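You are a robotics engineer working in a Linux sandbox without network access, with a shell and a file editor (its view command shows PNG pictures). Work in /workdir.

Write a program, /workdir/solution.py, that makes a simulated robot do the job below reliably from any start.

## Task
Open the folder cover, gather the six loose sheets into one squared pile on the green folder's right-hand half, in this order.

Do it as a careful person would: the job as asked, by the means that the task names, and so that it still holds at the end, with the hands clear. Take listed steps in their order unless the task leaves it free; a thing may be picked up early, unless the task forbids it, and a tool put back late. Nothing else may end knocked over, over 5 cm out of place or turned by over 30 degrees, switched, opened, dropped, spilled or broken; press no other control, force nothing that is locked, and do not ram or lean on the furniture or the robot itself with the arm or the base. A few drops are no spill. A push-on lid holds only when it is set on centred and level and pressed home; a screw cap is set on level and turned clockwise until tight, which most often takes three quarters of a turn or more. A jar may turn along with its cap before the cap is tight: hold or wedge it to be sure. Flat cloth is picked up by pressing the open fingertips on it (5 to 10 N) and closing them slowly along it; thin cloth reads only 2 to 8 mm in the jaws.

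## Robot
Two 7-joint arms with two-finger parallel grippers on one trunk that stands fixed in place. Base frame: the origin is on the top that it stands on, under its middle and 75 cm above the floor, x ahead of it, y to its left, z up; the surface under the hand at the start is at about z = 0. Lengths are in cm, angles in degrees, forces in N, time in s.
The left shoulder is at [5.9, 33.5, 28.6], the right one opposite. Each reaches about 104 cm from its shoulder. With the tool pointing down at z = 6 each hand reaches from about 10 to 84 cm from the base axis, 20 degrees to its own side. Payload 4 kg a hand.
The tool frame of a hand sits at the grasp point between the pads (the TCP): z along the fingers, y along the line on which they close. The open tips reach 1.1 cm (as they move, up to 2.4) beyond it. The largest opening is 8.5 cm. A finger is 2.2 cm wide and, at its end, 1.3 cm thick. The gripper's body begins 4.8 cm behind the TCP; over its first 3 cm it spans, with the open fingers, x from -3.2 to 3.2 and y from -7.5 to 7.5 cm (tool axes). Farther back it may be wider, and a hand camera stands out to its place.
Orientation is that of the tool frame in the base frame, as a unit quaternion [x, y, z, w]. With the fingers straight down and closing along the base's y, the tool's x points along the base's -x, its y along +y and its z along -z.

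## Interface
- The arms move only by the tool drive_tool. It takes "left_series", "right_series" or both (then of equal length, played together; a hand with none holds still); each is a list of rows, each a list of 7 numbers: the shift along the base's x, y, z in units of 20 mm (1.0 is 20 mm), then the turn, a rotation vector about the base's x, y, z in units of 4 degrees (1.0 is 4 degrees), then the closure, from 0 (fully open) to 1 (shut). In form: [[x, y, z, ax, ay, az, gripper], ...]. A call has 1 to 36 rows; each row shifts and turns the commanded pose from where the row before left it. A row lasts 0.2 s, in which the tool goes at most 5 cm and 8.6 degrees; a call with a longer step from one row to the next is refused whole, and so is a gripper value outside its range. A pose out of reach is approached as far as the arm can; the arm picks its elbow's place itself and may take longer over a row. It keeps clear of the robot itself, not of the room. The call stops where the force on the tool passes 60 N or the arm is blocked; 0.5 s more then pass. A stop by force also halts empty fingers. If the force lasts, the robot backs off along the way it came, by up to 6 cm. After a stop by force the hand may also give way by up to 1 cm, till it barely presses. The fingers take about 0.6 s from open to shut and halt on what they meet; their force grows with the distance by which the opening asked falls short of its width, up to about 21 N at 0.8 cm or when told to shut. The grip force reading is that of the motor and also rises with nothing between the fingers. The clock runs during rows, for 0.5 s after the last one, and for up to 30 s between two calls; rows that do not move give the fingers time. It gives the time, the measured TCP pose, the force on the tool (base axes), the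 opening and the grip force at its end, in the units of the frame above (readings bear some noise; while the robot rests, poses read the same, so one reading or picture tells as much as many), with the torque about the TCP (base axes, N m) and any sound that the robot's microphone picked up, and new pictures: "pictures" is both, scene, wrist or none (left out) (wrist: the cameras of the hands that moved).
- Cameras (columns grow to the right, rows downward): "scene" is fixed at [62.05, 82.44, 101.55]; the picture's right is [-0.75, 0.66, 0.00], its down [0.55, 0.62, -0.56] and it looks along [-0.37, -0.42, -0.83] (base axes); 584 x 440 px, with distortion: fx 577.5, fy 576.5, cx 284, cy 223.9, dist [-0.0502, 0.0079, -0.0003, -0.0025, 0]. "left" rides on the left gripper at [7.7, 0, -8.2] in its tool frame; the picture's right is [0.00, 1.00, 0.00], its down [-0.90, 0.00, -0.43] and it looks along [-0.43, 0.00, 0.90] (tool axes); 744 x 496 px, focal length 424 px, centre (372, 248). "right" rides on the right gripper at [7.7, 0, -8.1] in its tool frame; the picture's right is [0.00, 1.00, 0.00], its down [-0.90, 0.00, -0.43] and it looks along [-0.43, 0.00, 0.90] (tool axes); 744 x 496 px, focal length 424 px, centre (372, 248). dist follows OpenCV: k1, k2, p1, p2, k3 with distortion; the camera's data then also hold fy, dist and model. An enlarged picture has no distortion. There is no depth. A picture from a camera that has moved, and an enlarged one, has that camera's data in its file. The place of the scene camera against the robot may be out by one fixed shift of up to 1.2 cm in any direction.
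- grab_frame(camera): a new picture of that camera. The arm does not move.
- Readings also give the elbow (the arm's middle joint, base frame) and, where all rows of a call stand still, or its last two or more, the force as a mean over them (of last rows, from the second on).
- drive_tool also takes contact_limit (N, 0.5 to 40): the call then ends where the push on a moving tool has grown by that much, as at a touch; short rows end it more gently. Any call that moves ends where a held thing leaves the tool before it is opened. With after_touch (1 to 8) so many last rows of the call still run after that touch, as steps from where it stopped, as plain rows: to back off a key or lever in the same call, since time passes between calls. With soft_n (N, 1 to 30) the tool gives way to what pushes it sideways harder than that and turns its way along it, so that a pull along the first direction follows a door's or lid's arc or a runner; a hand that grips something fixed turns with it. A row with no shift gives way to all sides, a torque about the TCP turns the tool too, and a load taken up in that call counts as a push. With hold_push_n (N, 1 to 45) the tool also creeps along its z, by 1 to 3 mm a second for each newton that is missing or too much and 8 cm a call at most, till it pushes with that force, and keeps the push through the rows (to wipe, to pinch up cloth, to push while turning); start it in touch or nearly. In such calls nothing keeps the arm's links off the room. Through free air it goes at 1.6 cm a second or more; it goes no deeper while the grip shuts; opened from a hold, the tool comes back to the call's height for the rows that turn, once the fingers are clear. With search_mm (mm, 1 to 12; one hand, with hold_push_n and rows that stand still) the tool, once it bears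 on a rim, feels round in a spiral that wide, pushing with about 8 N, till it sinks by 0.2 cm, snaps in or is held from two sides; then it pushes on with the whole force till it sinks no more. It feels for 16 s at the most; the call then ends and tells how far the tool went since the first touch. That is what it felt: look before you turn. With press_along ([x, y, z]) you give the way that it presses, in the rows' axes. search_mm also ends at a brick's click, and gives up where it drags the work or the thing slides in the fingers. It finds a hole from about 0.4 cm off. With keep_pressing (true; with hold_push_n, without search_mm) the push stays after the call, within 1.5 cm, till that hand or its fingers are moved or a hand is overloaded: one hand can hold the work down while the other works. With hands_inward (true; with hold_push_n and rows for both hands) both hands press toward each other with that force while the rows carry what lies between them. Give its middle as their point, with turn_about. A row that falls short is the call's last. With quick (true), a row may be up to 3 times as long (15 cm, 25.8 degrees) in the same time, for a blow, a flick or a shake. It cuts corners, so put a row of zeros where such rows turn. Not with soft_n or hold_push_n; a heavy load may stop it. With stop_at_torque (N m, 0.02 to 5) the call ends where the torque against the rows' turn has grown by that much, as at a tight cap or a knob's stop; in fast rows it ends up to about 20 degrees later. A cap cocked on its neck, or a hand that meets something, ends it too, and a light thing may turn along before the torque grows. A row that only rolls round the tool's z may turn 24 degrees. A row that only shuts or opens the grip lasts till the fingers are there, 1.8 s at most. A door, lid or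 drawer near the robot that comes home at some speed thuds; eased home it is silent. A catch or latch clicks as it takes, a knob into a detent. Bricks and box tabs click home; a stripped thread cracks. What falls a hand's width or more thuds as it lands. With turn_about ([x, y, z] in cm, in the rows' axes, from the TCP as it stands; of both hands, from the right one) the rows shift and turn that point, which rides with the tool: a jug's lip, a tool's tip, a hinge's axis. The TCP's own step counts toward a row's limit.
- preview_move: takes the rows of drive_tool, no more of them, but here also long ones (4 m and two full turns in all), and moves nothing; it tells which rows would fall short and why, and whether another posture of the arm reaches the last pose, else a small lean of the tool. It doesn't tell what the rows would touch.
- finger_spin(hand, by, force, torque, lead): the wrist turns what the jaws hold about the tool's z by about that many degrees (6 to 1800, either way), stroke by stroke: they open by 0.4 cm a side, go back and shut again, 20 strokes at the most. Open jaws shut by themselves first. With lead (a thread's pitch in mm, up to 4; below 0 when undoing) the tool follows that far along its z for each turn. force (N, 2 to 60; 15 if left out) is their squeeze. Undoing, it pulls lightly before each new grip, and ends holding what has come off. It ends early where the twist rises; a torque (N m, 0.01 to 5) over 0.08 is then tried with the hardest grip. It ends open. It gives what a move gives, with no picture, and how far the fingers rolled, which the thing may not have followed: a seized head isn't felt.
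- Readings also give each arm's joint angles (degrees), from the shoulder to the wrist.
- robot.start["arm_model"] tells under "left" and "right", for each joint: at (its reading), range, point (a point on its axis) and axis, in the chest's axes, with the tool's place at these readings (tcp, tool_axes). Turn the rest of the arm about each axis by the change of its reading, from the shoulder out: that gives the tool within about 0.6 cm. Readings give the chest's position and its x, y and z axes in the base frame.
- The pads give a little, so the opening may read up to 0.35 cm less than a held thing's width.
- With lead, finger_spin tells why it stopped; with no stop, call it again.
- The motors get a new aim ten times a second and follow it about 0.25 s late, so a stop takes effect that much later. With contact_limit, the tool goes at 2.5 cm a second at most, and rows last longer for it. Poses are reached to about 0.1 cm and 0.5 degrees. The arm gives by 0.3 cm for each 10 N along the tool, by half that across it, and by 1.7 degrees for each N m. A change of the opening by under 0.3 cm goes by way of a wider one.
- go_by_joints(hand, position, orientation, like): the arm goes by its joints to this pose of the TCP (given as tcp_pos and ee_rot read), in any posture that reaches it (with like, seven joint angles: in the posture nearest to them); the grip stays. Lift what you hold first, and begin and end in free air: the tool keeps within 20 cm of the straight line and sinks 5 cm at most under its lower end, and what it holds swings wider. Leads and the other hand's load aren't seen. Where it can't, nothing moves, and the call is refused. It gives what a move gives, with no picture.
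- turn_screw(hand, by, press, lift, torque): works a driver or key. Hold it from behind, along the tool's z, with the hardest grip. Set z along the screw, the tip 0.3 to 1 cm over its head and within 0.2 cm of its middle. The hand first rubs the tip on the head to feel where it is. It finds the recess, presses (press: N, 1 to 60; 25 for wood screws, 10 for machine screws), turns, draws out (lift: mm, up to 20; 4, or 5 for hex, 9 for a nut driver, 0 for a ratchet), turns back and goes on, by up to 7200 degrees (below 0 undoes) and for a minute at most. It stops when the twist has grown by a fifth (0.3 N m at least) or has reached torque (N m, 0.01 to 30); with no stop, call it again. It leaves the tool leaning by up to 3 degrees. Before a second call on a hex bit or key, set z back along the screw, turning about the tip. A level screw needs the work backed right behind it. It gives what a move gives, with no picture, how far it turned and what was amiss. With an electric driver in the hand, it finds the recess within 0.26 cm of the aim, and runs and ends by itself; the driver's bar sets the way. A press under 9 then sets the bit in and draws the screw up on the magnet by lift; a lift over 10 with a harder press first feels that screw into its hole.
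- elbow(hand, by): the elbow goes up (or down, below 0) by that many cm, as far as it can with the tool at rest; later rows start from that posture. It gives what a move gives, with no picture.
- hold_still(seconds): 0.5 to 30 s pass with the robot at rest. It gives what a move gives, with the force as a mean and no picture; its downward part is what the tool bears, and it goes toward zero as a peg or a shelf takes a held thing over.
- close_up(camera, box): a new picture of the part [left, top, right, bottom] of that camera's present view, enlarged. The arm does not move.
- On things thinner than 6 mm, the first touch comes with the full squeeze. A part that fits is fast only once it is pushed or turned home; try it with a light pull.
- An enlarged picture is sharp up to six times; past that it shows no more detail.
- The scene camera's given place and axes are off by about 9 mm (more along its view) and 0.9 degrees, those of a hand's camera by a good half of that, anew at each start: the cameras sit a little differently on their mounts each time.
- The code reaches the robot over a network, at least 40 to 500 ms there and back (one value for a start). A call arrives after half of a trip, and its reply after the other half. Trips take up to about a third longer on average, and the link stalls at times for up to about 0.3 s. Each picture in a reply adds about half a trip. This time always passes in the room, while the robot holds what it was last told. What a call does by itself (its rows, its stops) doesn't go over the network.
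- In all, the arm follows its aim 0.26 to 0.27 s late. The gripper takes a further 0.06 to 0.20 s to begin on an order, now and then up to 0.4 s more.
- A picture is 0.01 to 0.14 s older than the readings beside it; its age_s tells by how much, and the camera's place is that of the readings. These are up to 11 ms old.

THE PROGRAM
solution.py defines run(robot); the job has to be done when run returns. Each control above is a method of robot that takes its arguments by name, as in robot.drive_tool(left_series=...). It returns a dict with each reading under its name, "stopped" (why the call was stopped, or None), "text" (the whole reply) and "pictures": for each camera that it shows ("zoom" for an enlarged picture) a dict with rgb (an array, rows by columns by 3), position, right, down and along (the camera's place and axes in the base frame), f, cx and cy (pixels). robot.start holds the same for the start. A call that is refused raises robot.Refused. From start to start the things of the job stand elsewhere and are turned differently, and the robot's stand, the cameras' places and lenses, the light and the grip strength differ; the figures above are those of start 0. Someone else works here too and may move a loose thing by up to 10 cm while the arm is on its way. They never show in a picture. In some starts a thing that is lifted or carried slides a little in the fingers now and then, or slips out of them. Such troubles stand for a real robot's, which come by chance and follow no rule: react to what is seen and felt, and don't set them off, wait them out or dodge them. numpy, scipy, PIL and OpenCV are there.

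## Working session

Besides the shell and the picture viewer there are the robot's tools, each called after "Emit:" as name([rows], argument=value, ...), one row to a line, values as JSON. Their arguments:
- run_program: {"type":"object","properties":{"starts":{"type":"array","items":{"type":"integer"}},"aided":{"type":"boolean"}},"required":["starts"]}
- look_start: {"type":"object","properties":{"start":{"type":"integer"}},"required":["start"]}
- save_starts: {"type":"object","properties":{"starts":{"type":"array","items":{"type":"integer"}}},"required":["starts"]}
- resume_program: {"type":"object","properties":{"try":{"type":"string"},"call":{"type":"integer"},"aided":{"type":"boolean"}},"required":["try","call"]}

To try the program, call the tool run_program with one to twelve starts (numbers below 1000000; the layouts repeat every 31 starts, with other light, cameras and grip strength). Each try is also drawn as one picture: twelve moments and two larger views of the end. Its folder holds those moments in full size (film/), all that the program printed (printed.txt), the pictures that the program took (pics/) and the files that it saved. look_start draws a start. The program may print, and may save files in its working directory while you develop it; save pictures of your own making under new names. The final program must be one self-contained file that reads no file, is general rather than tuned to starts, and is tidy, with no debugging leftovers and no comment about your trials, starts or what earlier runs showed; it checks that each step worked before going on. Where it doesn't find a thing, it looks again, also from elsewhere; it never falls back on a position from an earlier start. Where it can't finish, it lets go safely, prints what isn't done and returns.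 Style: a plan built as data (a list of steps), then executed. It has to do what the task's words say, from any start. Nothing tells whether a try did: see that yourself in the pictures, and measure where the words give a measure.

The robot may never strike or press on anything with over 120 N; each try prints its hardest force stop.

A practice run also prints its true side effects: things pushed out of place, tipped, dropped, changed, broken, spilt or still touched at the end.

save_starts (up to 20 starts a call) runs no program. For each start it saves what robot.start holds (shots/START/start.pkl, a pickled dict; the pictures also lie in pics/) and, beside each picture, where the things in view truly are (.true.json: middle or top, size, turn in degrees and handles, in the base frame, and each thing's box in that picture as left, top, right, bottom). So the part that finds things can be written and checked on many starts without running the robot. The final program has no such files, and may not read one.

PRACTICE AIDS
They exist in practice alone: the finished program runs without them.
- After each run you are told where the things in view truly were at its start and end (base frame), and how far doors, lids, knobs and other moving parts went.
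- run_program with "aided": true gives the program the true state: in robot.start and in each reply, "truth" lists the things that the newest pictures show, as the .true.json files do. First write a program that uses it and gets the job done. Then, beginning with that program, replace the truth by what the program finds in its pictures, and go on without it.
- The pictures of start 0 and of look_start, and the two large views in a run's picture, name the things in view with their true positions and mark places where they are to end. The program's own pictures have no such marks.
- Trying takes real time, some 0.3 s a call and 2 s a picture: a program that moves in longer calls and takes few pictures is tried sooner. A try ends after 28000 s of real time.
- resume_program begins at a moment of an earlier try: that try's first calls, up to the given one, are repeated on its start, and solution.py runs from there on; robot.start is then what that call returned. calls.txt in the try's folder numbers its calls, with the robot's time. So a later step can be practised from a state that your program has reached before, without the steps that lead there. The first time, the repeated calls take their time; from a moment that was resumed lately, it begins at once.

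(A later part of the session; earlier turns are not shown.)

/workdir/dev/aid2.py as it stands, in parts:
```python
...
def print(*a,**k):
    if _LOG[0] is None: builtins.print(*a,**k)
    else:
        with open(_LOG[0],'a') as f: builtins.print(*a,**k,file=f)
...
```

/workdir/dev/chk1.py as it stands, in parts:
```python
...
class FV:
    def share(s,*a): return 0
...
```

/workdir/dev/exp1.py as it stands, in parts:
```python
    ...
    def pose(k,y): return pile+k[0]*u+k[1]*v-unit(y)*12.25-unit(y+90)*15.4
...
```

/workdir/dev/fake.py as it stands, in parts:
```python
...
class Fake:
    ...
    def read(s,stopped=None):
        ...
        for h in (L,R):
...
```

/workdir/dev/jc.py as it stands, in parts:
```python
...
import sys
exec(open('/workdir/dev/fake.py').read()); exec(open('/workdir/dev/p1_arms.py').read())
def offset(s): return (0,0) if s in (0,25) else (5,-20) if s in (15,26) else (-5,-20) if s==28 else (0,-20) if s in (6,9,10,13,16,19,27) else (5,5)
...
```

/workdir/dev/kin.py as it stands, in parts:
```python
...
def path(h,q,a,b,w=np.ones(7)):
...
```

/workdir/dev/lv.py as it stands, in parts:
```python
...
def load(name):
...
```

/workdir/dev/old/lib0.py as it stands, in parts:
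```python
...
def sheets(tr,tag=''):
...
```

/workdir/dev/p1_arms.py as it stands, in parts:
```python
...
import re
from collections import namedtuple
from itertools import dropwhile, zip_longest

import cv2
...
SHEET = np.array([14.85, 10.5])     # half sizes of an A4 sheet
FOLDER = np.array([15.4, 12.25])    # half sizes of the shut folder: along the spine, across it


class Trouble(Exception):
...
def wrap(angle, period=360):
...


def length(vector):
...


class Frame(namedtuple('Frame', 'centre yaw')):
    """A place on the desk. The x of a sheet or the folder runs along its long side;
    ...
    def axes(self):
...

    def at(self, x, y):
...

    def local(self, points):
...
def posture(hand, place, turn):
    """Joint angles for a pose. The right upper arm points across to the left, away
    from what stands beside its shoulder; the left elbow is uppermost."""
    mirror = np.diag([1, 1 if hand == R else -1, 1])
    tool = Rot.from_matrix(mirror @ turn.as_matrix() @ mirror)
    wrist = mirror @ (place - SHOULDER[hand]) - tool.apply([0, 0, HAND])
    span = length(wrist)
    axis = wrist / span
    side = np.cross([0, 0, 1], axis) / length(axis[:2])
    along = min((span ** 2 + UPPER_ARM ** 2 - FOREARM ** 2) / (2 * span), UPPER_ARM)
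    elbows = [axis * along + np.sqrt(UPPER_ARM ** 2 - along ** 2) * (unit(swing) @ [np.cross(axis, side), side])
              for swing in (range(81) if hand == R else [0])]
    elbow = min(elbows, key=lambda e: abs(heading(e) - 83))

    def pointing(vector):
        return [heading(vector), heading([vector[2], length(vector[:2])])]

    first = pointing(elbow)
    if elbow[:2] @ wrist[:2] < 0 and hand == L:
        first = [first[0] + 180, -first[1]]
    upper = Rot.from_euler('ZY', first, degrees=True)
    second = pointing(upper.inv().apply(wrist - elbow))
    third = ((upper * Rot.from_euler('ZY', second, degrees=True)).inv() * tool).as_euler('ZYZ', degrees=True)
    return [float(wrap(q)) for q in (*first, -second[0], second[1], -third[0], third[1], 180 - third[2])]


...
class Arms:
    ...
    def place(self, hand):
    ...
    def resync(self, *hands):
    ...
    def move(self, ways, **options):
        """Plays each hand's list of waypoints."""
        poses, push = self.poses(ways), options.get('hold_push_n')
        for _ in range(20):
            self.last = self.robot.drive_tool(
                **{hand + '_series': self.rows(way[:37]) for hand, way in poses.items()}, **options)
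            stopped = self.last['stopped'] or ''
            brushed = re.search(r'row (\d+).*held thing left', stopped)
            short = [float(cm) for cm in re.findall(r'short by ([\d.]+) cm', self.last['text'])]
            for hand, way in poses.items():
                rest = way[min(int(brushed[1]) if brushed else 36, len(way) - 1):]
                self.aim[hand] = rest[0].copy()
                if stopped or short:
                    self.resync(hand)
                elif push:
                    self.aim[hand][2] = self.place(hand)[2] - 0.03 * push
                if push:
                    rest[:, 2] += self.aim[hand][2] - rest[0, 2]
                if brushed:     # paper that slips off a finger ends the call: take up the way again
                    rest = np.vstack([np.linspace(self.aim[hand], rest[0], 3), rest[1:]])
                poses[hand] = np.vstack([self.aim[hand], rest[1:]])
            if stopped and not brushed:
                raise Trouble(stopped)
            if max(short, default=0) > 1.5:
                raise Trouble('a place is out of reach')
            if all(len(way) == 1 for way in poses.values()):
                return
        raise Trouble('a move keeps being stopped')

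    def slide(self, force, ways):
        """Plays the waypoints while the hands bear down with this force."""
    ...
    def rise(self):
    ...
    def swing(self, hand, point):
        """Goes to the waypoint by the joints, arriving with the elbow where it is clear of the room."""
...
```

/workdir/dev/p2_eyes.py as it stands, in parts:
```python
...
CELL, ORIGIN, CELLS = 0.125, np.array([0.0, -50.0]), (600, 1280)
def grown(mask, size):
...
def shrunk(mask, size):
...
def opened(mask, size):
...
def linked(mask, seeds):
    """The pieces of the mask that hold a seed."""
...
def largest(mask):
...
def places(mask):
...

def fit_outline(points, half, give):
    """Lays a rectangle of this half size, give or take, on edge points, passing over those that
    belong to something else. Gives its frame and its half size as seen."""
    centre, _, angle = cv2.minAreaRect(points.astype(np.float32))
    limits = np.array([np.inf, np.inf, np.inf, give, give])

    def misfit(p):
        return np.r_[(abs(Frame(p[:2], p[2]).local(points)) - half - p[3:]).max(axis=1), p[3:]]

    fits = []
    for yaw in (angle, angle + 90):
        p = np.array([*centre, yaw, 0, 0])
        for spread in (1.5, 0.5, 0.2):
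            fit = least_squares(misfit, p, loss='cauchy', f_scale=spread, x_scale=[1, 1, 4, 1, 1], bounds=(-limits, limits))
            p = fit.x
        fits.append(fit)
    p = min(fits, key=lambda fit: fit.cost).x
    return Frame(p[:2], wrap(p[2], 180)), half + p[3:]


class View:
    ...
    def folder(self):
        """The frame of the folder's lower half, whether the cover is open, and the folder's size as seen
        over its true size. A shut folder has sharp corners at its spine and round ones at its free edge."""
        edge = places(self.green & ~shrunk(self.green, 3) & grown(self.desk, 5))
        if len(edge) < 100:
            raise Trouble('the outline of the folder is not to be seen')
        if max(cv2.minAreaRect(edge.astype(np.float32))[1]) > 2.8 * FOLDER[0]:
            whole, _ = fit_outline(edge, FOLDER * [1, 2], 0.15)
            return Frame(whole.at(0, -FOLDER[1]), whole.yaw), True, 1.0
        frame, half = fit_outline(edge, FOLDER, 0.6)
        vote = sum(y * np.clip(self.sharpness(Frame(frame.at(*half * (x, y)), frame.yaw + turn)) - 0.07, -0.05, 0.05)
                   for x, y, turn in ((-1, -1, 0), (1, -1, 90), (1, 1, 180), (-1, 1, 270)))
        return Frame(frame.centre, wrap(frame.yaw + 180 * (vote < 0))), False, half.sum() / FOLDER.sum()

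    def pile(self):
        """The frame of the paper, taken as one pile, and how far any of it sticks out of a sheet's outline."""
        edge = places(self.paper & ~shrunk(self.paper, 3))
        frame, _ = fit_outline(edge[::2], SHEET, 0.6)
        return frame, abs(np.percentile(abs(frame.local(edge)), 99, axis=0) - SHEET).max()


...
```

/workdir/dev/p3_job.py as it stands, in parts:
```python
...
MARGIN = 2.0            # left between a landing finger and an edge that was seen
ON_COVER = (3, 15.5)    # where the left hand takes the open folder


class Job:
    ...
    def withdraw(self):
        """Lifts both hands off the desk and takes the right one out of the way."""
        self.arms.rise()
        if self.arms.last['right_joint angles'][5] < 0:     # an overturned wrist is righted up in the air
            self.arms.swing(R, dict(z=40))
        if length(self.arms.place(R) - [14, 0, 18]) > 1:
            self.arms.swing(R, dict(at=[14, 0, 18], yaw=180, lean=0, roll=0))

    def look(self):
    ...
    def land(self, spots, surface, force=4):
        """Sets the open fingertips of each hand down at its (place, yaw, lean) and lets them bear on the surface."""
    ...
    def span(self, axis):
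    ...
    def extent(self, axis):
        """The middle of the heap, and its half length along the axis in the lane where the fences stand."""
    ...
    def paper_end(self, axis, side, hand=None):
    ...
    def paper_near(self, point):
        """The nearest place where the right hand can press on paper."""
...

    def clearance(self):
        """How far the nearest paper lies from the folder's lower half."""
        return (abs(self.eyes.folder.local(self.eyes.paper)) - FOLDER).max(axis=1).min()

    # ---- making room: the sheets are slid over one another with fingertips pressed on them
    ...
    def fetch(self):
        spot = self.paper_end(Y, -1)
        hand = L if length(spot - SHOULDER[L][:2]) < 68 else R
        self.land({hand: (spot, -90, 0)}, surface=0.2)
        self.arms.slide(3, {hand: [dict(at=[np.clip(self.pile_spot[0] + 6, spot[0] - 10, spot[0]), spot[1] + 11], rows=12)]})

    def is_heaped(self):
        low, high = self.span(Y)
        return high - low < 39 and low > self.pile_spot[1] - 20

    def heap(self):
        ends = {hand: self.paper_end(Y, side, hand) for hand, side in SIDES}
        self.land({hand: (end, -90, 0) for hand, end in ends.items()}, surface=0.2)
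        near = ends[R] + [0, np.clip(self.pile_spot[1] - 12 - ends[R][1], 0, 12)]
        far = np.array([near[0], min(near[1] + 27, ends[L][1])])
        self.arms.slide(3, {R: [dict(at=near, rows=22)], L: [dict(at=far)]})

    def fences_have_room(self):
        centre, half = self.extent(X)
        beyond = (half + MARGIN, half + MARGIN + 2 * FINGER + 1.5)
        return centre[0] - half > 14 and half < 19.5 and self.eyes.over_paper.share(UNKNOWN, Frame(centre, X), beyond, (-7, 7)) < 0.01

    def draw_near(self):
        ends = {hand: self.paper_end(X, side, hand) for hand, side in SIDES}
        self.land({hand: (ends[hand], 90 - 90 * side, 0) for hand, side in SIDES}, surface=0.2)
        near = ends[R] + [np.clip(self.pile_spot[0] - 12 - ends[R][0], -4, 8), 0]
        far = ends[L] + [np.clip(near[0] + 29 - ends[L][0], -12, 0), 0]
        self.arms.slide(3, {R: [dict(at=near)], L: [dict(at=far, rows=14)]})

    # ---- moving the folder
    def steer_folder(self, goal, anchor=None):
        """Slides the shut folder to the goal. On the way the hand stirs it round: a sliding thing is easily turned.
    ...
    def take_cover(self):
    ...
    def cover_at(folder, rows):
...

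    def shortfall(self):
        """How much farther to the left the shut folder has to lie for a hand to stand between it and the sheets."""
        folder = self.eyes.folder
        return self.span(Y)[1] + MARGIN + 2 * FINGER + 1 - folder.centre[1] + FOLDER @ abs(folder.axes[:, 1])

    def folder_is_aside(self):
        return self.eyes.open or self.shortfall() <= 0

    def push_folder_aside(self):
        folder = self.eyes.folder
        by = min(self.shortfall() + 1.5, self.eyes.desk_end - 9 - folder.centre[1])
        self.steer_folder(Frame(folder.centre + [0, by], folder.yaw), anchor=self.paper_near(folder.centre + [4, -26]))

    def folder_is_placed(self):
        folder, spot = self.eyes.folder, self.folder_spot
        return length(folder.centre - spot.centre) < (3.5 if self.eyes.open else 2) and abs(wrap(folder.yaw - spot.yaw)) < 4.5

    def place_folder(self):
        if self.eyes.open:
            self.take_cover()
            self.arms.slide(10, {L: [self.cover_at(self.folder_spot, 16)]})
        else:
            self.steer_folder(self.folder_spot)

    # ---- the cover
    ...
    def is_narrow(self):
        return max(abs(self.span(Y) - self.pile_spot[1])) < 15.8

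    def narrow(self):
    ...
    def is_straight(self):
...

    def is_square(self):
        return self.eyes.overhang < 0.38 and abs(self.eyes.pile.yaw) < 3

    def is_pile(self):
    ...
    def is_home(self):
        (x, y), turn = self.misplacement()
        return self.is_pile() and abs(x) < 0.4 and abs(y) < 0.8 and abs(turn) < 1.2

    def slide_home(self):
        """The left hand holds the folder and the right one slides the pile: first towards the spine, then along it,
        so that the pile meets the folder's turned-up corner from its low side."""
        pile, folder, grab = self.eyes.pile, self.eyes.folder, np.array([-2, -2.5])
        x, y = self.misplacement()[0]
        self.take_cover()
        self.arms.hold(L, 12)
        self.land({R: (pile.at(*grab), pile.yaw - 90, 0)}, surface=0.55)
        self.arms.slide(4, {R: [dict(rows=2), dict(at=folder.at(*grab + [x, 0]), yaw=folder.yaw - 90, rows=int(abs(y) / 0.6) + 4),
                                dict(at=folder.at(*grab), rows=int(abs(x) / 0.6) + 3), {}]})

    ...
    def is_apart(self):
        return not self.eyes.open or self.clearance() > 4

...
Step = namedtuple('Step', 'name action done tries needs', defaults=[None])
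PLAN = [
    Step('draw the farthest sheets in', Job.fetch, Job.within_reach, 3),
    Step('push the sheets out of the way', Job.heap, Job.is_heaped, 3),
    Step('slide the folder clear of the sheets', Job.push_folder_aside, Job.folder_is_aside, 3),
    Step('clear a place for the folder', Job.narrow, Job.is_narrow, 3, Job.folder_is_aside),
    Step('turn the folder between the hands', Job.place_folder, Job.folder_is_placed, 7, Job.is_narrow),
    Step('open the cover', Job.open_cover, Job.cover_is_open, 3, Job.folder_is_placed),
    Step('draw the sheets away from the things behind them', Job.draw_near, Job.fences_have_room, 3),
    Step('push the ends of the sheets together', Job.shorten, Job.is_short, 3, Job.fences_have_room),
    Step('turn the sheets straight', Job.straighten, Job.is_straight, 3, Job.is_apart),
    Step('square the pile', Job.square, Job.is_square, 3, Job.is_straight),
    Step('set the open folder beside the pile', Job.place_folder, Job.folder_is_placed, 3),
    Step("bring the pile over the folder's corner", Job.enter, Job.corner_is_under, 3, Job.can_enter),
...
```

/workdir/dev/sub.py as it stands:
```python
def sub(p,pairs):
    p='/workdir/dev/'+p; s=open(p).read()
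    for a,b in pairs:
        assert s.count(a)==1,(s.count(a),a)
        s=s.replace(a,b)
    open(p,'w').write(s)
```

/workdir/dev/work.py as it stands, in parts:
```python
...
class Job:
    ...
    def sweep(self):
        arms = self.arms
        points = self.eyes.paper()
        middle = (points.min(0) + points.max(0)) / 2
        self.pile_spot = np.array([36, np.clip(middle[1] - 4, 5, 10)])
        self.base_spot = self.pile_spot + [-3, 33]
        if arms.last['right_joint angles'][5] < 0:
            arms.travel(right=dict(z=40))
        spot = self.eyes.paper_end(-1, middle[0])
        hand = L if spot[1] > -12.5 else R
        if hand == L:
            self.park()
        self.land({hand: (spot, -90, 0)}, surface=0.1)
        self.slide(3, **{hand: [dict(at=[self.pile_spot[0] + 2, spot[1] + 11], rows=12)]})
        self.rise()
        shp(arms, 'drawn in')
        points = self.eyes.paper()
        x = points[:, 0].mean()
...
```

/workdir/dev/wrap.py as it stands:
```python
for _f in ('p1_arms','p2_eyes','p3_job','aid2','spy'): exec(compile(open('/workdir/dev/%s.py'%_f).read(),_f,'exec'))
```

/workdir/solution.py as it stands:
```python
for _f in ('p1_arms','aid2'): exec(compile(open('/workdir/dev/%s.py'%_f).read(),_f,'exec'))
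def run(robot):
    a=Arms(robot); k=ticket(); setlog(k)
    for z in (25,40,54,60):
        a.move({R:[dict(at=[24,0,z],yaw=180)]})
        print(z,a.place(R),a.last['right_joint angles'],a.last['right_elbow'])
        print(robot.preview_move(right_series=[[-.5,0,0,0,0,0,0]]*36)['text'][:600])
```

```bash
cd /workdir && cp -r dev/p1_arms.py dev/p2_eyes.py dev/p3_job.py dev/old/ && cat > /tmp/e1.py <<'EOF'
import sys; sys.path.insert(0,'/workdir/dev')
from sub import sub
sub('p1_arms.py',[
('''from collections import namedtuple
''','''from collections import namedtuple
from contextlib import suppress
'''),
('''FOLDER = np.array([15.4, 12.25])    # half sizes of the shut folder: along the spine, across it
''','''FOLDER = np.array([15.4, 12.25])    # half sizes of the shut folder: along the spine, across it
SPREAD = np.array([15.4, 24.2])     # and of the open one
'''),
('''    """Joint angles for a pose. The right upper arm points across to the left, away
    from what stands beside its shoulder; the left elbow is uppermost."""''',
'''    """Joint angles for a pose. The left elbow is uppermost. The right upper arm points across to the left,
    with the bulge of its shoulder to the rear: so it keeps away from what stands beside it."""'''),
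('''    return [float(wrap(q)) for q in (*first, -second[0], second[1], -third[0], third[1], 180 - third[2])]
''','''    shoulder = (*first, -second[0]) if hand == L else (first[0] - 180, -first[1], max(-second[0], 20) - 180)
    return [float(wrap(q)) for q in (*shoulder, second[1], -third[0], third[1], 180 - third[2])]
'''),
('''                    self.resync(hand)
                elif push:''','''                    self.resync(hand)
                    self.aim[hand][3] = rest[0, 3] + wrap(self.aim[hand][3] - rest[0, 3])
                elif push:'''),
])
sub('p2_eyes.py',[
('''def fit_outline(points, half, give):
    """Lays a rectangle of this half size, give or take, on edge points, passing over those that
    belong to something else. Gives its frame and its half size as seen."""
    centre, _, angle = cv2.minAreaRect(points.astype(np.float32))
''','''def box(mask):
    return cv2.minAreaRect(places(largest(mask)).astype(np.float32))


def fit_outline(mask, points, half, give):
    """Lays a rectangle of this half size, give or take, on these points of the mask's edge, passing
    over those that belong to something else. Gives its frame and its half size as seen."""
    centre, _, angle = box(mask)
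'''),
('''        if max(cv2.minAreaRect(edge.astype(np.float32))[1]) > 2.8 * FOLDER[0]:
            whole, _ = fit_outline(edge, FOLDER * [1, 2], 0.15)
            return Frame(whole.at(0, -FOLDER[1]), whole.yaw), True, 1.0
        frame, half = fit_outline(edge, FOLDER, 0.6)
''','''        body = opened(self.green, 3)
        if max(box(body | self.paper & grown(body, 1 / CELL))[1]) > FOLDER[0] + SPREAD[1]:
            whole, _ = fit_outline(body, edge, SPREAD, 0.15)
            return Frame(whole.at(0, FOLDER[1] - SPREAD[1]), whole.yaw), True, 1.0
        frame, half = fit_outline(body, edge, FOLDER, 0.6)
'''),
('''fit_outline(edge[::2], SHEET, 0.6)''','''fit_outline(self.paper, edge[::2], SHEET, 0.6)'''),
])
EOF
python /tmp/e1.py; cat dev/ev4.py; ls dev/looks dev/pics | head -150 | tr '\n' ' '
```

```text
import sys,pickle,time
for _f in ('p1_arms','p2_eyes'): exec(open('/workdir/dev/%s.py'%_f).read())
sys.path.insert(0,'/workdir/dev'); from tab import truth
np.set_printoptions(precision=2,suppress=True,linewidth=200)
for s in map(int,sys.argv[1:]):
    o=pickle.load(open('/workdir/dev/looks/start%d.pkl'%s,'rb')); g=[t for t in truth(s) if t['name']=='green folder'][0]
    T=Frame(np.array(g['centre'][:2]),g['yaw']+90); C=np.array([t['corners'] for t in truth(s) if t['name']=='sheet of paper']).reshape(-1,3)[:,:2]
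    y,pic,_=min(o,key=lambda v:abs(v[0]-T.centre[1])); t=time.time(); v=View(pic,1,np.zeros(2)); f,op,size=v.folder(); f,op,size2=View(pic,size,np.zeros(2)).folder()
    y,pic,_=min(o,key=lambda v:abs(v[0]-C[:,1].mean())); w=View(pic,size,np.zeros(2)); p=places(w.paper)
    print(s,'d',f.centre-T.centre,'dyaw %.1f'%wrap(f.yaw-T.yaw),op,'size %.3f %.3f'%(size,size2),'paper lo',p.min(0)-C.min(0),'hi',p.max(0)-C.max(0),'over %.1f'%w.pile()[1],'%.1fs'%(time.time()-t))
dev/looks: start0.pkl start1.pkl start11.pkl start13.pkl start15.pkl start19.pkl start22.pkl start25.pkl start28.pkl start30.pkl start5.pkl start6.pkl  dev/pics: 0_00.pkl 0_01.pkl 0_02.pkl 0_03.pkl 0_04.pkl 0_05.pkl 0_06.pkl 0_07.pkl 0_08.pkl 0_09.pkl 0_10.pkl 0_11.pkl 0_12.pkl 0_13.pkl 0_14.pkl 1_00.pkl 1_01.pkl 1_02.pkl 1_03.pkl 1_04.pkl 1_05.pkl 1_06.pkl 1_07.pkl 1_08.pkl 1_09.pkl 1_10.pkl 1_11.pkl 1_12.pkl 1_13.pkl 2_00.pkl 2_01.pkl 2_02.pkl 2_03.pkl 2_04.pkl 2_05.pkl 2_06.pkl 2_07.pkl 2_08.pkl 2_09.pkl 2_10.pkl 3_00.pkl 3_01.pkl 3_02.pkl 3_03.pkl 3_04.pkl 3_05.pkl 3_06.pkl 3_07.pkl 3_08.pkl 3_09.pkl 3_10.pkl 3_11.pkl 3_12.pkl 3_13.pkl 3_14.pkl 3_15.pkl 3_16.pkl 3_17.pkl 4_00.pkl 4_01.pkl 4_02.pkl 4_03.pkl 4_04.pkl 4_05.pkl 4_06.pkl 4_07.pkl 4_08.pkl 4_09.pkl 4_10.pkl 4_11.pkl 4_12.pkl 4_13.pkl 4_14.pkl 4_15.pkl 4_16.pkl 4_17.pkl 4_18.pkl 4_19.pkl 4_20.pkl 4_21.pkl 4_22.pkl 
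```

```bash
cd /workdir && cat > /tmp/e2.py <<'EOF'
import sys; sys.path.insert(0,'/workdir/dev')
from sub import sub
sub('p2_eyes.py',[
('''places(largest(mask)).astype''','''places(mask).astype'''),
('''        edge = places(self.green & ~shrunk(self.green, 3) & grown(self.desk, 5))
''','''        body = linked(self.green, grown(self.desk, 5))
        edge = places(body & ~shrunk(body, 3) & grown(self.desk, 5))
'''),
('''        body = opened(self.green, 3)
        if max(box(body | self.paper & grown(body, 1 / CELL))[1]) > FOLDER[0] + SPREAD[1]:
''','''        if max(box(body)[1]) > FOLDER[0] + SPREAD[1]:
'''),
])
EOF
python /tmp/e2.py; cat > dev/ev5.py <<'EOF'
# folder readings of all saved looks against the truth
import sys,glob
exec(open('/workdir/dev/lv.py').read().split("if __name__")[0])
from multiprocessing import Pool
def one(n):
    out=[]
    try: vs=load(n)
    except Exception as e: return '%s ERR %r'%(n,e)
    for v,tr in vs:
        f=[t for t in tr if t['name']=='green folder']; c=[t for t in tr if t['name']=='folder cover']
        if v.green.sum()*CELL**2<300 or not f: continue
        f=f[0]; T=Frame(np.array(f['centre'][:2]),wrap(f['yaw']+90))
        try: F,op,size=v.folder()
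        except Trouble as e: out.append('y%.0f trouble'%v.y); continue
        out.append('y%.0f(%.0f) %s/%s d(%.1f %.1f) a%.1f'%(v.y,T.centre[1],'open' if op else 'shut',c and round(c[0]['now']),*(F.centre-T.centre),wrap(F.yaw-T.yaw)))
    return n+' '+' | '.join(out)
if __name__=='__main__':
    names=sorted(p.split('/')[-1][:-4] for a in sys.argv[1:] for p in glob.glob('/workdir/dev/pics/%s*.pkl'%a))
    with Pool(6) as P: print('\n'.join(P.map(one,names)))
EOF
nproc; time python dev/ev5.py 4_ 3_ 1_1
```

```text
2
1_10 y51(45) open/179 d(0.0 0.5) a-0.3 | y10(45) shut/179 d(0.4 0.8) a-0.5
1_11 y51(44) open/179 d(0.1 0.6) a-0.2 | y11(44) shut/179 d(0.5 0.3) a-0.4
1_12 y51(44) open/179 d(-0.0 0.6) a-0.3 | y11(44) shut/179 d(0.4 0.2) a-0.4
1_13 y51(44) open/179 d(0.1 0.5) a-0.3 | y10(44) shut/179 d(0.4 0.1) a-0.4
3_00 y45(64) shut/0 d(0.4 0.8) a-0.3 | y65(64) shut/0 d(0.5 1.0) a-0.3 | y19(64) shut/0 d(-2.0 -3.4) a89.7
3_01 y20(64) shut/0 d(-1.9 -3.1) a89.6 | y65(64) shut/0 d(0.4 1.0) a-0.3
3_02 y26(64) shut/0 d(0.2 0.8) a-0.5 | y65(64) shut/0 d(0.4 1.0) a-0.2
3_03 y20(64) shut/0 d(0.3 0.9) a179.6 | y65(64) shut/0 d(0.2 1.1) a-0.2
3_04 y65(45) shut/0 d(0.3 1.1) a0.6 | y46(45) shut/0 d(0.3 0.9) a0.3 | y13(45) shut/0 d(0.3 0.6) a0.1
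3_05 y46(46) open/179 d(0.3 1.4) a-0.4 | y13(46) shut/179 d(0.3 1.0) a179.4
3_06 y13(46) shut/179 d(0.3 0.8) a179.5 | y53(46) open/179 d(0.2 1.5) a-0.3
3_07 y12(46) shut/179 d(0.5 0.9) a179.4 | y55(46) open/179 d(0.3 1.4) a-0.2
3_08 y13(46) shut/179 d(0.3 0.9) a179.6 | y55(46) open/179 d(0.2 1.4) a-0.1
3_09 y54(44) open/179 d(0.2 1.3) a0.2 | y13(44) shut/179 d(0.3 0.9) a-0.2
3_10 y13(44) shut/179 d(0.3 0.8) a-0.1 | y52(44) open/179 d(0.1 1.4) a0.3
3_11 y13(44) shut/179 d(0.3 0.8) a-0.1 | y53(44) open/179 d(0.2 1.3) a0.2
3_12 y12(44) shut/179 d(0.3 0.9) a179.8 | y52(44) open/179 d(0.1 1.2) a0.3
3_13 y13(44) shut/179 d(0.2 1.3) a-0.1 | y52(44) open/179 d(0.2 1.3) a0.2
3_14 y13(44) shut/179 d(0.4 1.0) a179.9 | y53(44) open/179 d(0.1 1.3) a0.2
3_15 y11(44) shut/179 d(-0.2 -0.4) a-0.1 | y21(44) open/179 d(-0.4 -0.3) a0.0 | y51(44) open/179 d(-0.5 -0.0) a0.3
3_16 y51(27) open/179 d(-0.5 0.2) a-0.3 | y35(27) open/179 d(-0.6 0.1) a-0.4 | y21(27) open/179 d(-0.3 0.4) a-0.5
3_17 y34(27) open/179 d(-0.4 0.1) a-0.4 | y21(27) open/179 d(-0.5 0.1) a-0.4
4_00 y45(38) shut/0 d(-0.6 -0.5) a-0.9 | y5(38) shut/0 d(-0.4 -0.3) a-0.8
4_01 y3(38) shut/0 d(-0.2 -0.7) a-0.8 | y37(38) shut/0 d(-0.5 -0.3) a-0.8
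4_02 y3(38) shut/0 d(-0.3 -0.3) a-0.9 | y38(38) shut/0 d(-0.5 -0.3) a-0.9
4_03 y5(38) shut/0 d(-0.5 -0.3) a-0.8 | y38(38) shut/0 d(-0.6 -0.3) a-1.0
4_04 y38(46) shut/0 d(-0.3 -0.4) a0.0 | y6(46) shut/0 d(-0.3 -0.4) a0.3
4_05 y6(46) shut/0 d(-0.2 -0.2) a0.1 | y46(46) shut/0 d(-0.7 -0.5) a0.1
4_06 y45(38) shut/0 d(-0.6 -0.4) a-0.8 | y5(38) shut/0 d(-0.2 -0.4) a-0.7
4_07 y38(40) shut/0 d(-0.6 -0.4) a-0.3 | y5(40) shut/0 d(-0.1 -0.4) a-0.2
4_08 y39(40) open/180 d(-0.5 -0.4) a-0.6 | y5(40) shut/180 d(-0.1 0.1) a-0.8
4_09 y46(44) open/180 d(-0.1 0.0) a-0.4 | y5(44) shut/180 d(0.5 -0.3) a179.5
4_10 y46(44) open/180 d(-0.2 0.2) a-0.3 | y5(44) shut/180 d(0.6 -0.4) a-0.4
4_11 y46(42) open/180 d(-0.4 0.1) a-0.5 | y5(42) shut/180 d(0.7 -0.3) a-0.6
4_12 y44(42) open/180 d(-0.3 0.2) a-0.5 | y5(42) shut/180 d(0.6 -0.4) a179.4
4_13 y44(42) open/180 d(0.1 -0.0) a0.5 | y5(42) shut/180 d(0.6 -0.4) a179.5
4_14 y44(42) open/180 d(-0.2 0.0) a-0.6 | y5(42) shut/180 d(0.6 -0.4) a-0.9
4_15 y44(42) open/180 d(-0.1 -0.0) a0.1 | y5(42) shut/180 d(0.3 -0.3) a179.3
4_16 y45(41) open/180 d(-0.1 0.3) a-0.4 | y5(41) shut/180 d(0.7 -0.4) a179.4
4_17 y45(41) open/180 d(-0.4 0.2) a0.1 | y5(41) shut/180 d(0.5 -0.4) a179.9
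4_18 y44(38) open/180 d(0.1 0.1) a-1.1 | y5(38) shut/180 d(0.2 -0.3) a-0.9
4_19 y42(44) open/180 d(-0.2 0.2) a-0.6 | y5(44) shut/180 d(0.8 -0.6) a-0.7
4_20 y46(43) open/180 d(-0.2 0.3) a-0.7 | y5(43) shut/180 d(0.8 -0.5) a179.5
4_21 y45(42) open/180 d(-0.2 0.2) a-0.8 | y6(42) shut/180 d(0.8 -0.6) a-0.7
4_22 y44(38) open/180 d(0.1 0.1) a-0.7 | y6(38) shut/180 d(0.4 -0.5) a-0.7
real	0m20.869s
user	0m34.212s
sys	0m3.039s
```

```bash
cd /workdir && cat > /tmp/e3.py <<'EOF'
import sys; sys.path.insert(0,'/workdir/dev')
from sub import sub
sub('p3_job.py',[
('''ON_COVER = (3, 15.5)    # where the left hand takes the open folder
''','''ON_COVER = (3, 15.5)    # where the left hand takes the open folder
NEAREST = 13.0          # the least x of paper behind which the right hand can still stand
'''),
('''        self.arms.rise()
        if self.arms.last['right_joint angles'][5] < 0:     # an overturned wrist is righted up in the air
            self.arms.swing(R, dict(z=40))
        if length(self.arms.place(R) - [14, 0, 18]) > 1:
            self.arms.swing(R, dict(at=[14, 0, 18], yaw=180, lean=0, roll=0))
''','''        arms = self.arms
        arms.rise()
        for yaw in (-135, -90):     # the right arm takes up its working posture high over the desk
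            if arms.last['right_joint angles'][1] > 0 or arms.last['right_joint angles'][5] < 0:
                with suppress(arms.robot.Refused):
                    arms.swing(R, dict(at=[34, 0, 38], yaw=yaw, lean=0, roll=0))
        if length(arms.place(R) - [14, 0, 18]) > 1:
            arms.swing(R, dict(at=[14, 0, 18], yaw=180, lean=0, roll=0))
'''),
('''    def clearance(self):
        """How far the nearest paper lies from the folder's lower half."""
        return (abs(self.eyes.folder.local(self.eyes.paper)) - FOLDER).max(axis=1).min()
''','''    def clearance(self, folder):
        """How far the nearest paper lies from the lower half of a folder at this place."""
        return (abs(folder.local(self.eyes.paper)) - FOLDER).max(axis=1).min()
'''),
('''        self.arms.slide(3, {hand: [dict(at=[np.clip(self.pile_spot[0] + 6, spot[0] - 10, spot[0]), spot[1] + 11], rows=12)]})
''','''        inward = np.clip(min(spot[0] - self.pile_spot[0] - 6, self.span(X)[0] - NEAREST - 4), 0, 10)
        self.arms.slide(3, {hand: [dict(by=[-inward, 11], rows=12)]})
'''),
('high - low < 39 and','high - low < 44 and'),
('''        far = np.array([near[0], min(near[1] + 27, ends[L][1])])
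''','''        far = [ends[L][0], min(near[1] + 27, ends[L][1])]
'''),
('''    def fences_have_room(self):
        centre, half = self.extent(X)
        beyond = (half + MARGIN, half + MARGIN + 2 * FINGER + 1.5)
        return centre[0] - half > 14 and half < 19.5 and self.eyes.over_paper.share(UNKNOWN, Frame(centre, X), beyond, (-7, 7)) < 0.01

    def draw_near(self):
        ends = {hand: self.paper_end(X, side, hand) for hand, side in SIDES}
        self.land({hand: (ends[hand], 90 - 90 * side, 0) for hand, side in SIDES}, surface=0.2)
        near = ends[R] + [np.clip(self.pile_spot[0] - 12 - ends[R][0], -4, 8), 0]
        far = ends[L] + [np.clip(near[0] + 29 - ends[L][0], -12, 0), 0]
        self.arms.slide(3, {R: [dict(at=near)], L: [dict(at=far, rows=14)]})
''','''    def near_end_is_free(self):
        centre, half = self.extent(X)
        return centre[0] - half > NEAREST

    def draw_out(self):
        self.land({R: (self.paper_end(X, -1, R), 180, 0)}, surface=0.2, force=6)
        self.arms.slide(6, {R: [dict(by=[5, 0], rows=8), {}]})

    def ends_are_free(self):
        centre, half = self.extent(X)
        beyond = (half + MARGIN, half + MARGIN + 2 * FINGER + 1.5)
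        return self.near_end_is_free() and self.eyes.over_paper.share(UNKNOWN, Frame(centre, X), beyond, (-7, 7)) < 0.01

    def draw_in(self):
        """The left hand draws the far sheets in, while the right one stands at the near end to stop the others."""
        centre, half = self.extent(X)
        near, far = centre - [half + MARGIN + FINGER, 0], self.paper_end(X, 1)
        self.land({L: (far, 0, 0), R: (near, 180, -2)}, surface=0.1, force=5)
        near[0] = np.clip(far[0] - 37, NEAREST + 1, max(near[0], NEAREST + 1))
        self.arms.slide(5, {L: [dict(by=[np.clip(near[0] + 31.5 - far[0], -10, 0), 0], rows=14)], R: [dict(at=near)]})
'''),
('''        """How much farther to the left the shut folder has to lie for a hand to stand between it and the sheets."""
        folder = self.eyes.folder
        return self.span(Y)[1] + MARGIN + 2 * FINGER + 1 - folder.centre[1] + FOLDER @ abs(folder.axes[:, 1])

    def folder_is_aside(self):
        return self.eyes.open or self.shortfall() <= 0

    def push_folder_aside(self):
        folder = self.eyes.folder
        by = min(self.shortfall() + 1.5, self.eyes.desk_end - 9 - folder.centre[1])
        self.steer_folder(Frame(folder.centre + [0, by], folder.yaw), anchor=self.paper_near(folder.centre + [4, -26]))

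    def folder_is_placed(self):
        folder, spot = self.eyes.folder, self.folder_spot
        return length(folder.centre - spot.centre) < (3.5 if self.eyes.open else 2) and abs(wrap(folder.yaw - spot.yaw)) < 4.5

    def place_folder(self):
        if self.eyes.open:
            self.take_cover()
            self.arms.slide(10, {L: [self.cover_at(self.folder_spot, 16)]})
        else:
            self.steer_folder(self.folder_spot)
''','''        """How much farther to the left the folder has to lie for a hand to stand between it and the sheets."""
        folder = self.eyes.folder
        return self.span(Y)[1] + MARGIN + 2 * FINGER + 1 - folder.centre[1] + FOLDER @ abs(folder.axes[:, 1])

    def folder_is_aside(self):
        return self.shortfall() <= (1.5 if self.eyes.open else 0)

    def push_folder_aside(self):
        folder = self.eyes.folder
        room = self.eyes.desk_end - (ON_COVER[1] + 3 if self.eyes.open else 9) - folder.centre[1]
        goal = Frame(folder.centre + [0, min(self.shortfall() + 1.5, room)], folder.yaw)
        if self.eyes.open:
            self.steer_open_folder(goal)
        else:
            self.steer_folder(goal, anchor=self.paper_near(folder.centre + [4, -26]))

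    def folder_is_placed(self):
        folder, spot = self.eyes.folder, self.folder_spot
        return length(folder.at(*-FOLDER) - spot.at(*-FOLDER)) < 2.2 and abs(wrap(folder.yaw - spot.yaw)) < 4.5

    def place_folder(self):
        (self.steer_open_folder if self.eyes.open else self.steer_folder)(self.folder_spot)
'''),
('''    def shortfall(self):''','''    def steer_open_folder(self, goal):
        """The fingertips twist a little on the cover, so the hand turns that much farther."""
        way = self.cover_at(goal, 16)
        way['yaw'] += np.clip(wrap(goal.yaw - self.eyes.folder.yaw), -2.5, 2.5)
        self.take_cover()
        self.arms.slide(10, {L: [way]})

    def shortfall(self):'''),
('''        return max(abs(self.span(Y) - self.pile_spot[1])) < 15.8
''','''        return self.span(Y)[0] > self.pile_spot[1] - 17 and self.clearance(self.folder_spot) > 3.5
'''),
('''        return self.is_pile() and abs(x) < 0.4 and''','''        return self.is_pile() and abs(x) < 0.35 and'''),
('''dict(at=folder.at(*grab), rows=int(abs(x) / 0.6) + 3), {}]})''','''dict(at=folder.at(*grab - [np.clip(x, -0.25, 0.25), 0]), rows=int(abs(x) / 0.6) + 3), {}]})'''),
('self.clearance() > 4','self.clearance(self.eyes.folder) > 2'),
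('''    Step('draw the sheets away from the things behind them', Job.draw_near, Job.fences_have_room, 3),
    Step('push the ends of the sheets together', Job.shorten, Job.is_short, 3, Job.fences_have_room),
    Step('turn the sheets straight', Job.straighten, Job.is_straight, 3, Job.is_apart),
    Step('square the pile', Job.square, Job.is_square, 3, Job.is_straight),
''','''    Step('draw the sheets away from the robot', Job.draw_out, Job.near_end_is_free, 3),
    Step('draw the sheets away from the things behind them', Job.draw_in, Job.ends_are_free, 3, Job.near_end_is_free),
    Step('push the ends of the sheets together', Job.shorten, Job.is_short, 3, Job.ends_are_free),
    Step('keep the folder clear of the sheets', Job.push_folder_aside, Job.folder_is_aside, 3),
    Step('turn the sheets straight', Job.straighten, Job.is_straight, 3, Job.folder_is_aside),
    Step('square the pile', Job.square, Job.is_square, 3, Job.can_square),
'''),
('''    def is_square(self):''','''    def can_square(self):
        return self.is_straight() and self.ends_are_free()

    def is_square(self):'''),
])
EOF
python /tmp/e3.py; cat dev/log3.txt
```

```text
start t1.1 [ 48.  21.   2.  73.  -1.  87. 134.] [16.33, -22.1, 67.81] [37.64  0.74 35.11]
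flip t8.5 [ -97.  -24. -122.   73.  -20.   94.   16.] [6.39, -15.39, 67.13] [34.1  -0.06 38.01]
park t13.5 [ -88.  -15. -156.  116.   -8.   50.  -64.] [3.53, -21.59, 68.79] [13.95  0.05 18.03]
```

```bash
cd /workdir && cat > /tmp/e4.py <<'EOF'
import sys; sys.path.insert(0,'/workdir/dev')
from sub import sub
sub('p3_job.py',[
('near[0] = np.clip(far[0] - 37, NEAREST + 1, max(near[0], NEAREST + 1))','near[0] = max(min(near[0], far[0] - 37), NEAREST + 1)'),
('self.clearance(self.eyes.folder) > 2','self.clearance(self.eyes.folder) > 0.5'),
])
EOF
python /tmp/e4.py; python - <<'EOF'
import pickle,numpy as np
for s in range(31):
    o=pickle.load(open('/workdir/shots/%d/start.pkl'%s,'rb'))
    print(s,np.round(o['right_tcp_pos']).astype(int),np.round(o['right_joint angles']).astype(int),np.round(o['left_tcp_pos']).astype(int),np.round(o['left_joint angles']).astype(int))
EOF
cp dev/wrap.py solution.py; rm -f dev/counter; python -c "exec(open('solution.py').read()); print(len(PLAN))"
```

```text
0 [37  5 39] [ 52  25   3  60  -1  95 131] [33 43 47] [ -16   -2    5   79    0  104 -159]
1 [37  7 35] [ 55  27   5  62  -2  90 129] [17 66 42] [ -66    5    7   81   -1   94 -107]
2 [37  3 40] [ 49  23   0  59   0  97 132] [33 50 39] [ -29    0    3   91    0   88 -148]
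3 [38  1 35] [ 48  21   2  73  -1  87 134] [32 33 42] [ 81 -21  53  94  17  99 153]
4 [37  4 40] [ 50  25   1  57   0  98 130] [36 46 44] [   4    2   28   80   -1   98 -156]
5 [37  5 45] [ 50  27   0  45   0 108 130] [17 66 38] [ -62    5   11   89   -1   86 -107]
6 [38  0 35] [ 48  20   2  73  -1  87 134] [31 34 43] [ 78 -22  51  93  17 101 154]
7 [45  8 35] [ 46  38   0  44   0  98 134] [33 43 47] [ -19   -2    2   79    0  103 -160]
8 [38  3 41] [ 49  24   1  57   0  99 132] [25 28 47] [ 67 -20  29  89  10 109 144]
9 [37  6 35] [ 52  26   2  65  -1  89 129] [30 45 47] [ -31   -4   -4   81    0  104 -153]
10 [37  5 35] [ 51  25   0  65   0  89 129] [31 45 41] [ -69   -6  -37   91   -4   93 -149]
11 [37  5 48] [ 51  31   2  32  -1 117 130] [17 66 42] [ -50    5   25   82   -2   94 -105]
12 [38  1 45] [ 47  23   0  51   0 106 133] [30 46 43] [ -48   -6  -17   89   -2   97 -149]
13 [38  2 35] [ 48  22   0  70   0  88 132] [39 49 38] [  -3    7   28   86   -3   88 -149]
14 [38  0 47] [ 47  23   1  48   0 109 134] [17 66 38] [ -51    5   24   89   -2   87 -105]
15 [37  5 35] [ 52  25   2  66  -1  89 130] [40 48 40] [   9    9   41   82   -6   92 -149]
16 [37  7 35] [ 53  27   1  62   0  90 128] [35 52 38] [ -17    4   19   90   -1   87 -144]
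17 [37  5 44] [ 52  26   3  47  -2 107 131] [35 52 39] [ -15    5   20   86   -2   90 -145]
18 [37  7 35] [ 53  27   1  62   0  90 128] [40 48 41] [  -4    8   25   81   -3   92 -151]
19 [37  6 35] [ 51  26   0  65   0  90 129] [30 34 43] [ -76  -16  -49   91  -12  100 -153]
20 [37  7 35] [ 55  27   5  63  -2  90 129] [ 6 68 39] [-82   4   8  86  -1  90 -89]
21 [46  3 38] [ 42  33   0  48   0  99 138] [25 28 47] [ 71 -20  32  89  11 108 142]
22 [46  1 40] [ 40  31  -1  48   0 101 139] [38 50 43] [  -8    6   22   79   -2   96 -150]
23 [37  3 41] [ 49  24   0  58   0  98 131] [17 66 43] [ -34    5   42   79   -4   97 -104]
24 [37  3 41] [ 49  24   1  58   0  99 132] [30 45 46] [ -32   -5   -4   83    0  102 -152]
25 [38  0 45] [ 46  21   0  54   0 104 134] [17 66 42] [ -58    5   16   81   -1   95 -106]
26 [37  5 35] [ 51  24   2  67  -1  89 131] [32 44 48] [ -22   -3    0   78    0  105 -158]
27 [38  1 44] [ 47  23   0  52   0 105 133] [33 44 43] [ -33   -3  -11   87   -1   96 -157]
28 [37  6 35] [ 79  31  52  66 156 -94 -33] [42 46 40] [  11   11   40   79   -7   92 -152]
29 [38  1 45] [ 50  22   5  52  -2 105 134] [37 50 40] [  -4    6   29   84   -3   90 -147]
30 [37  5 47] [ 50  28   1  38  -1 113 130] [30 45 46] [ -42   -5  -13   82   -1  103 -151]
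16
```

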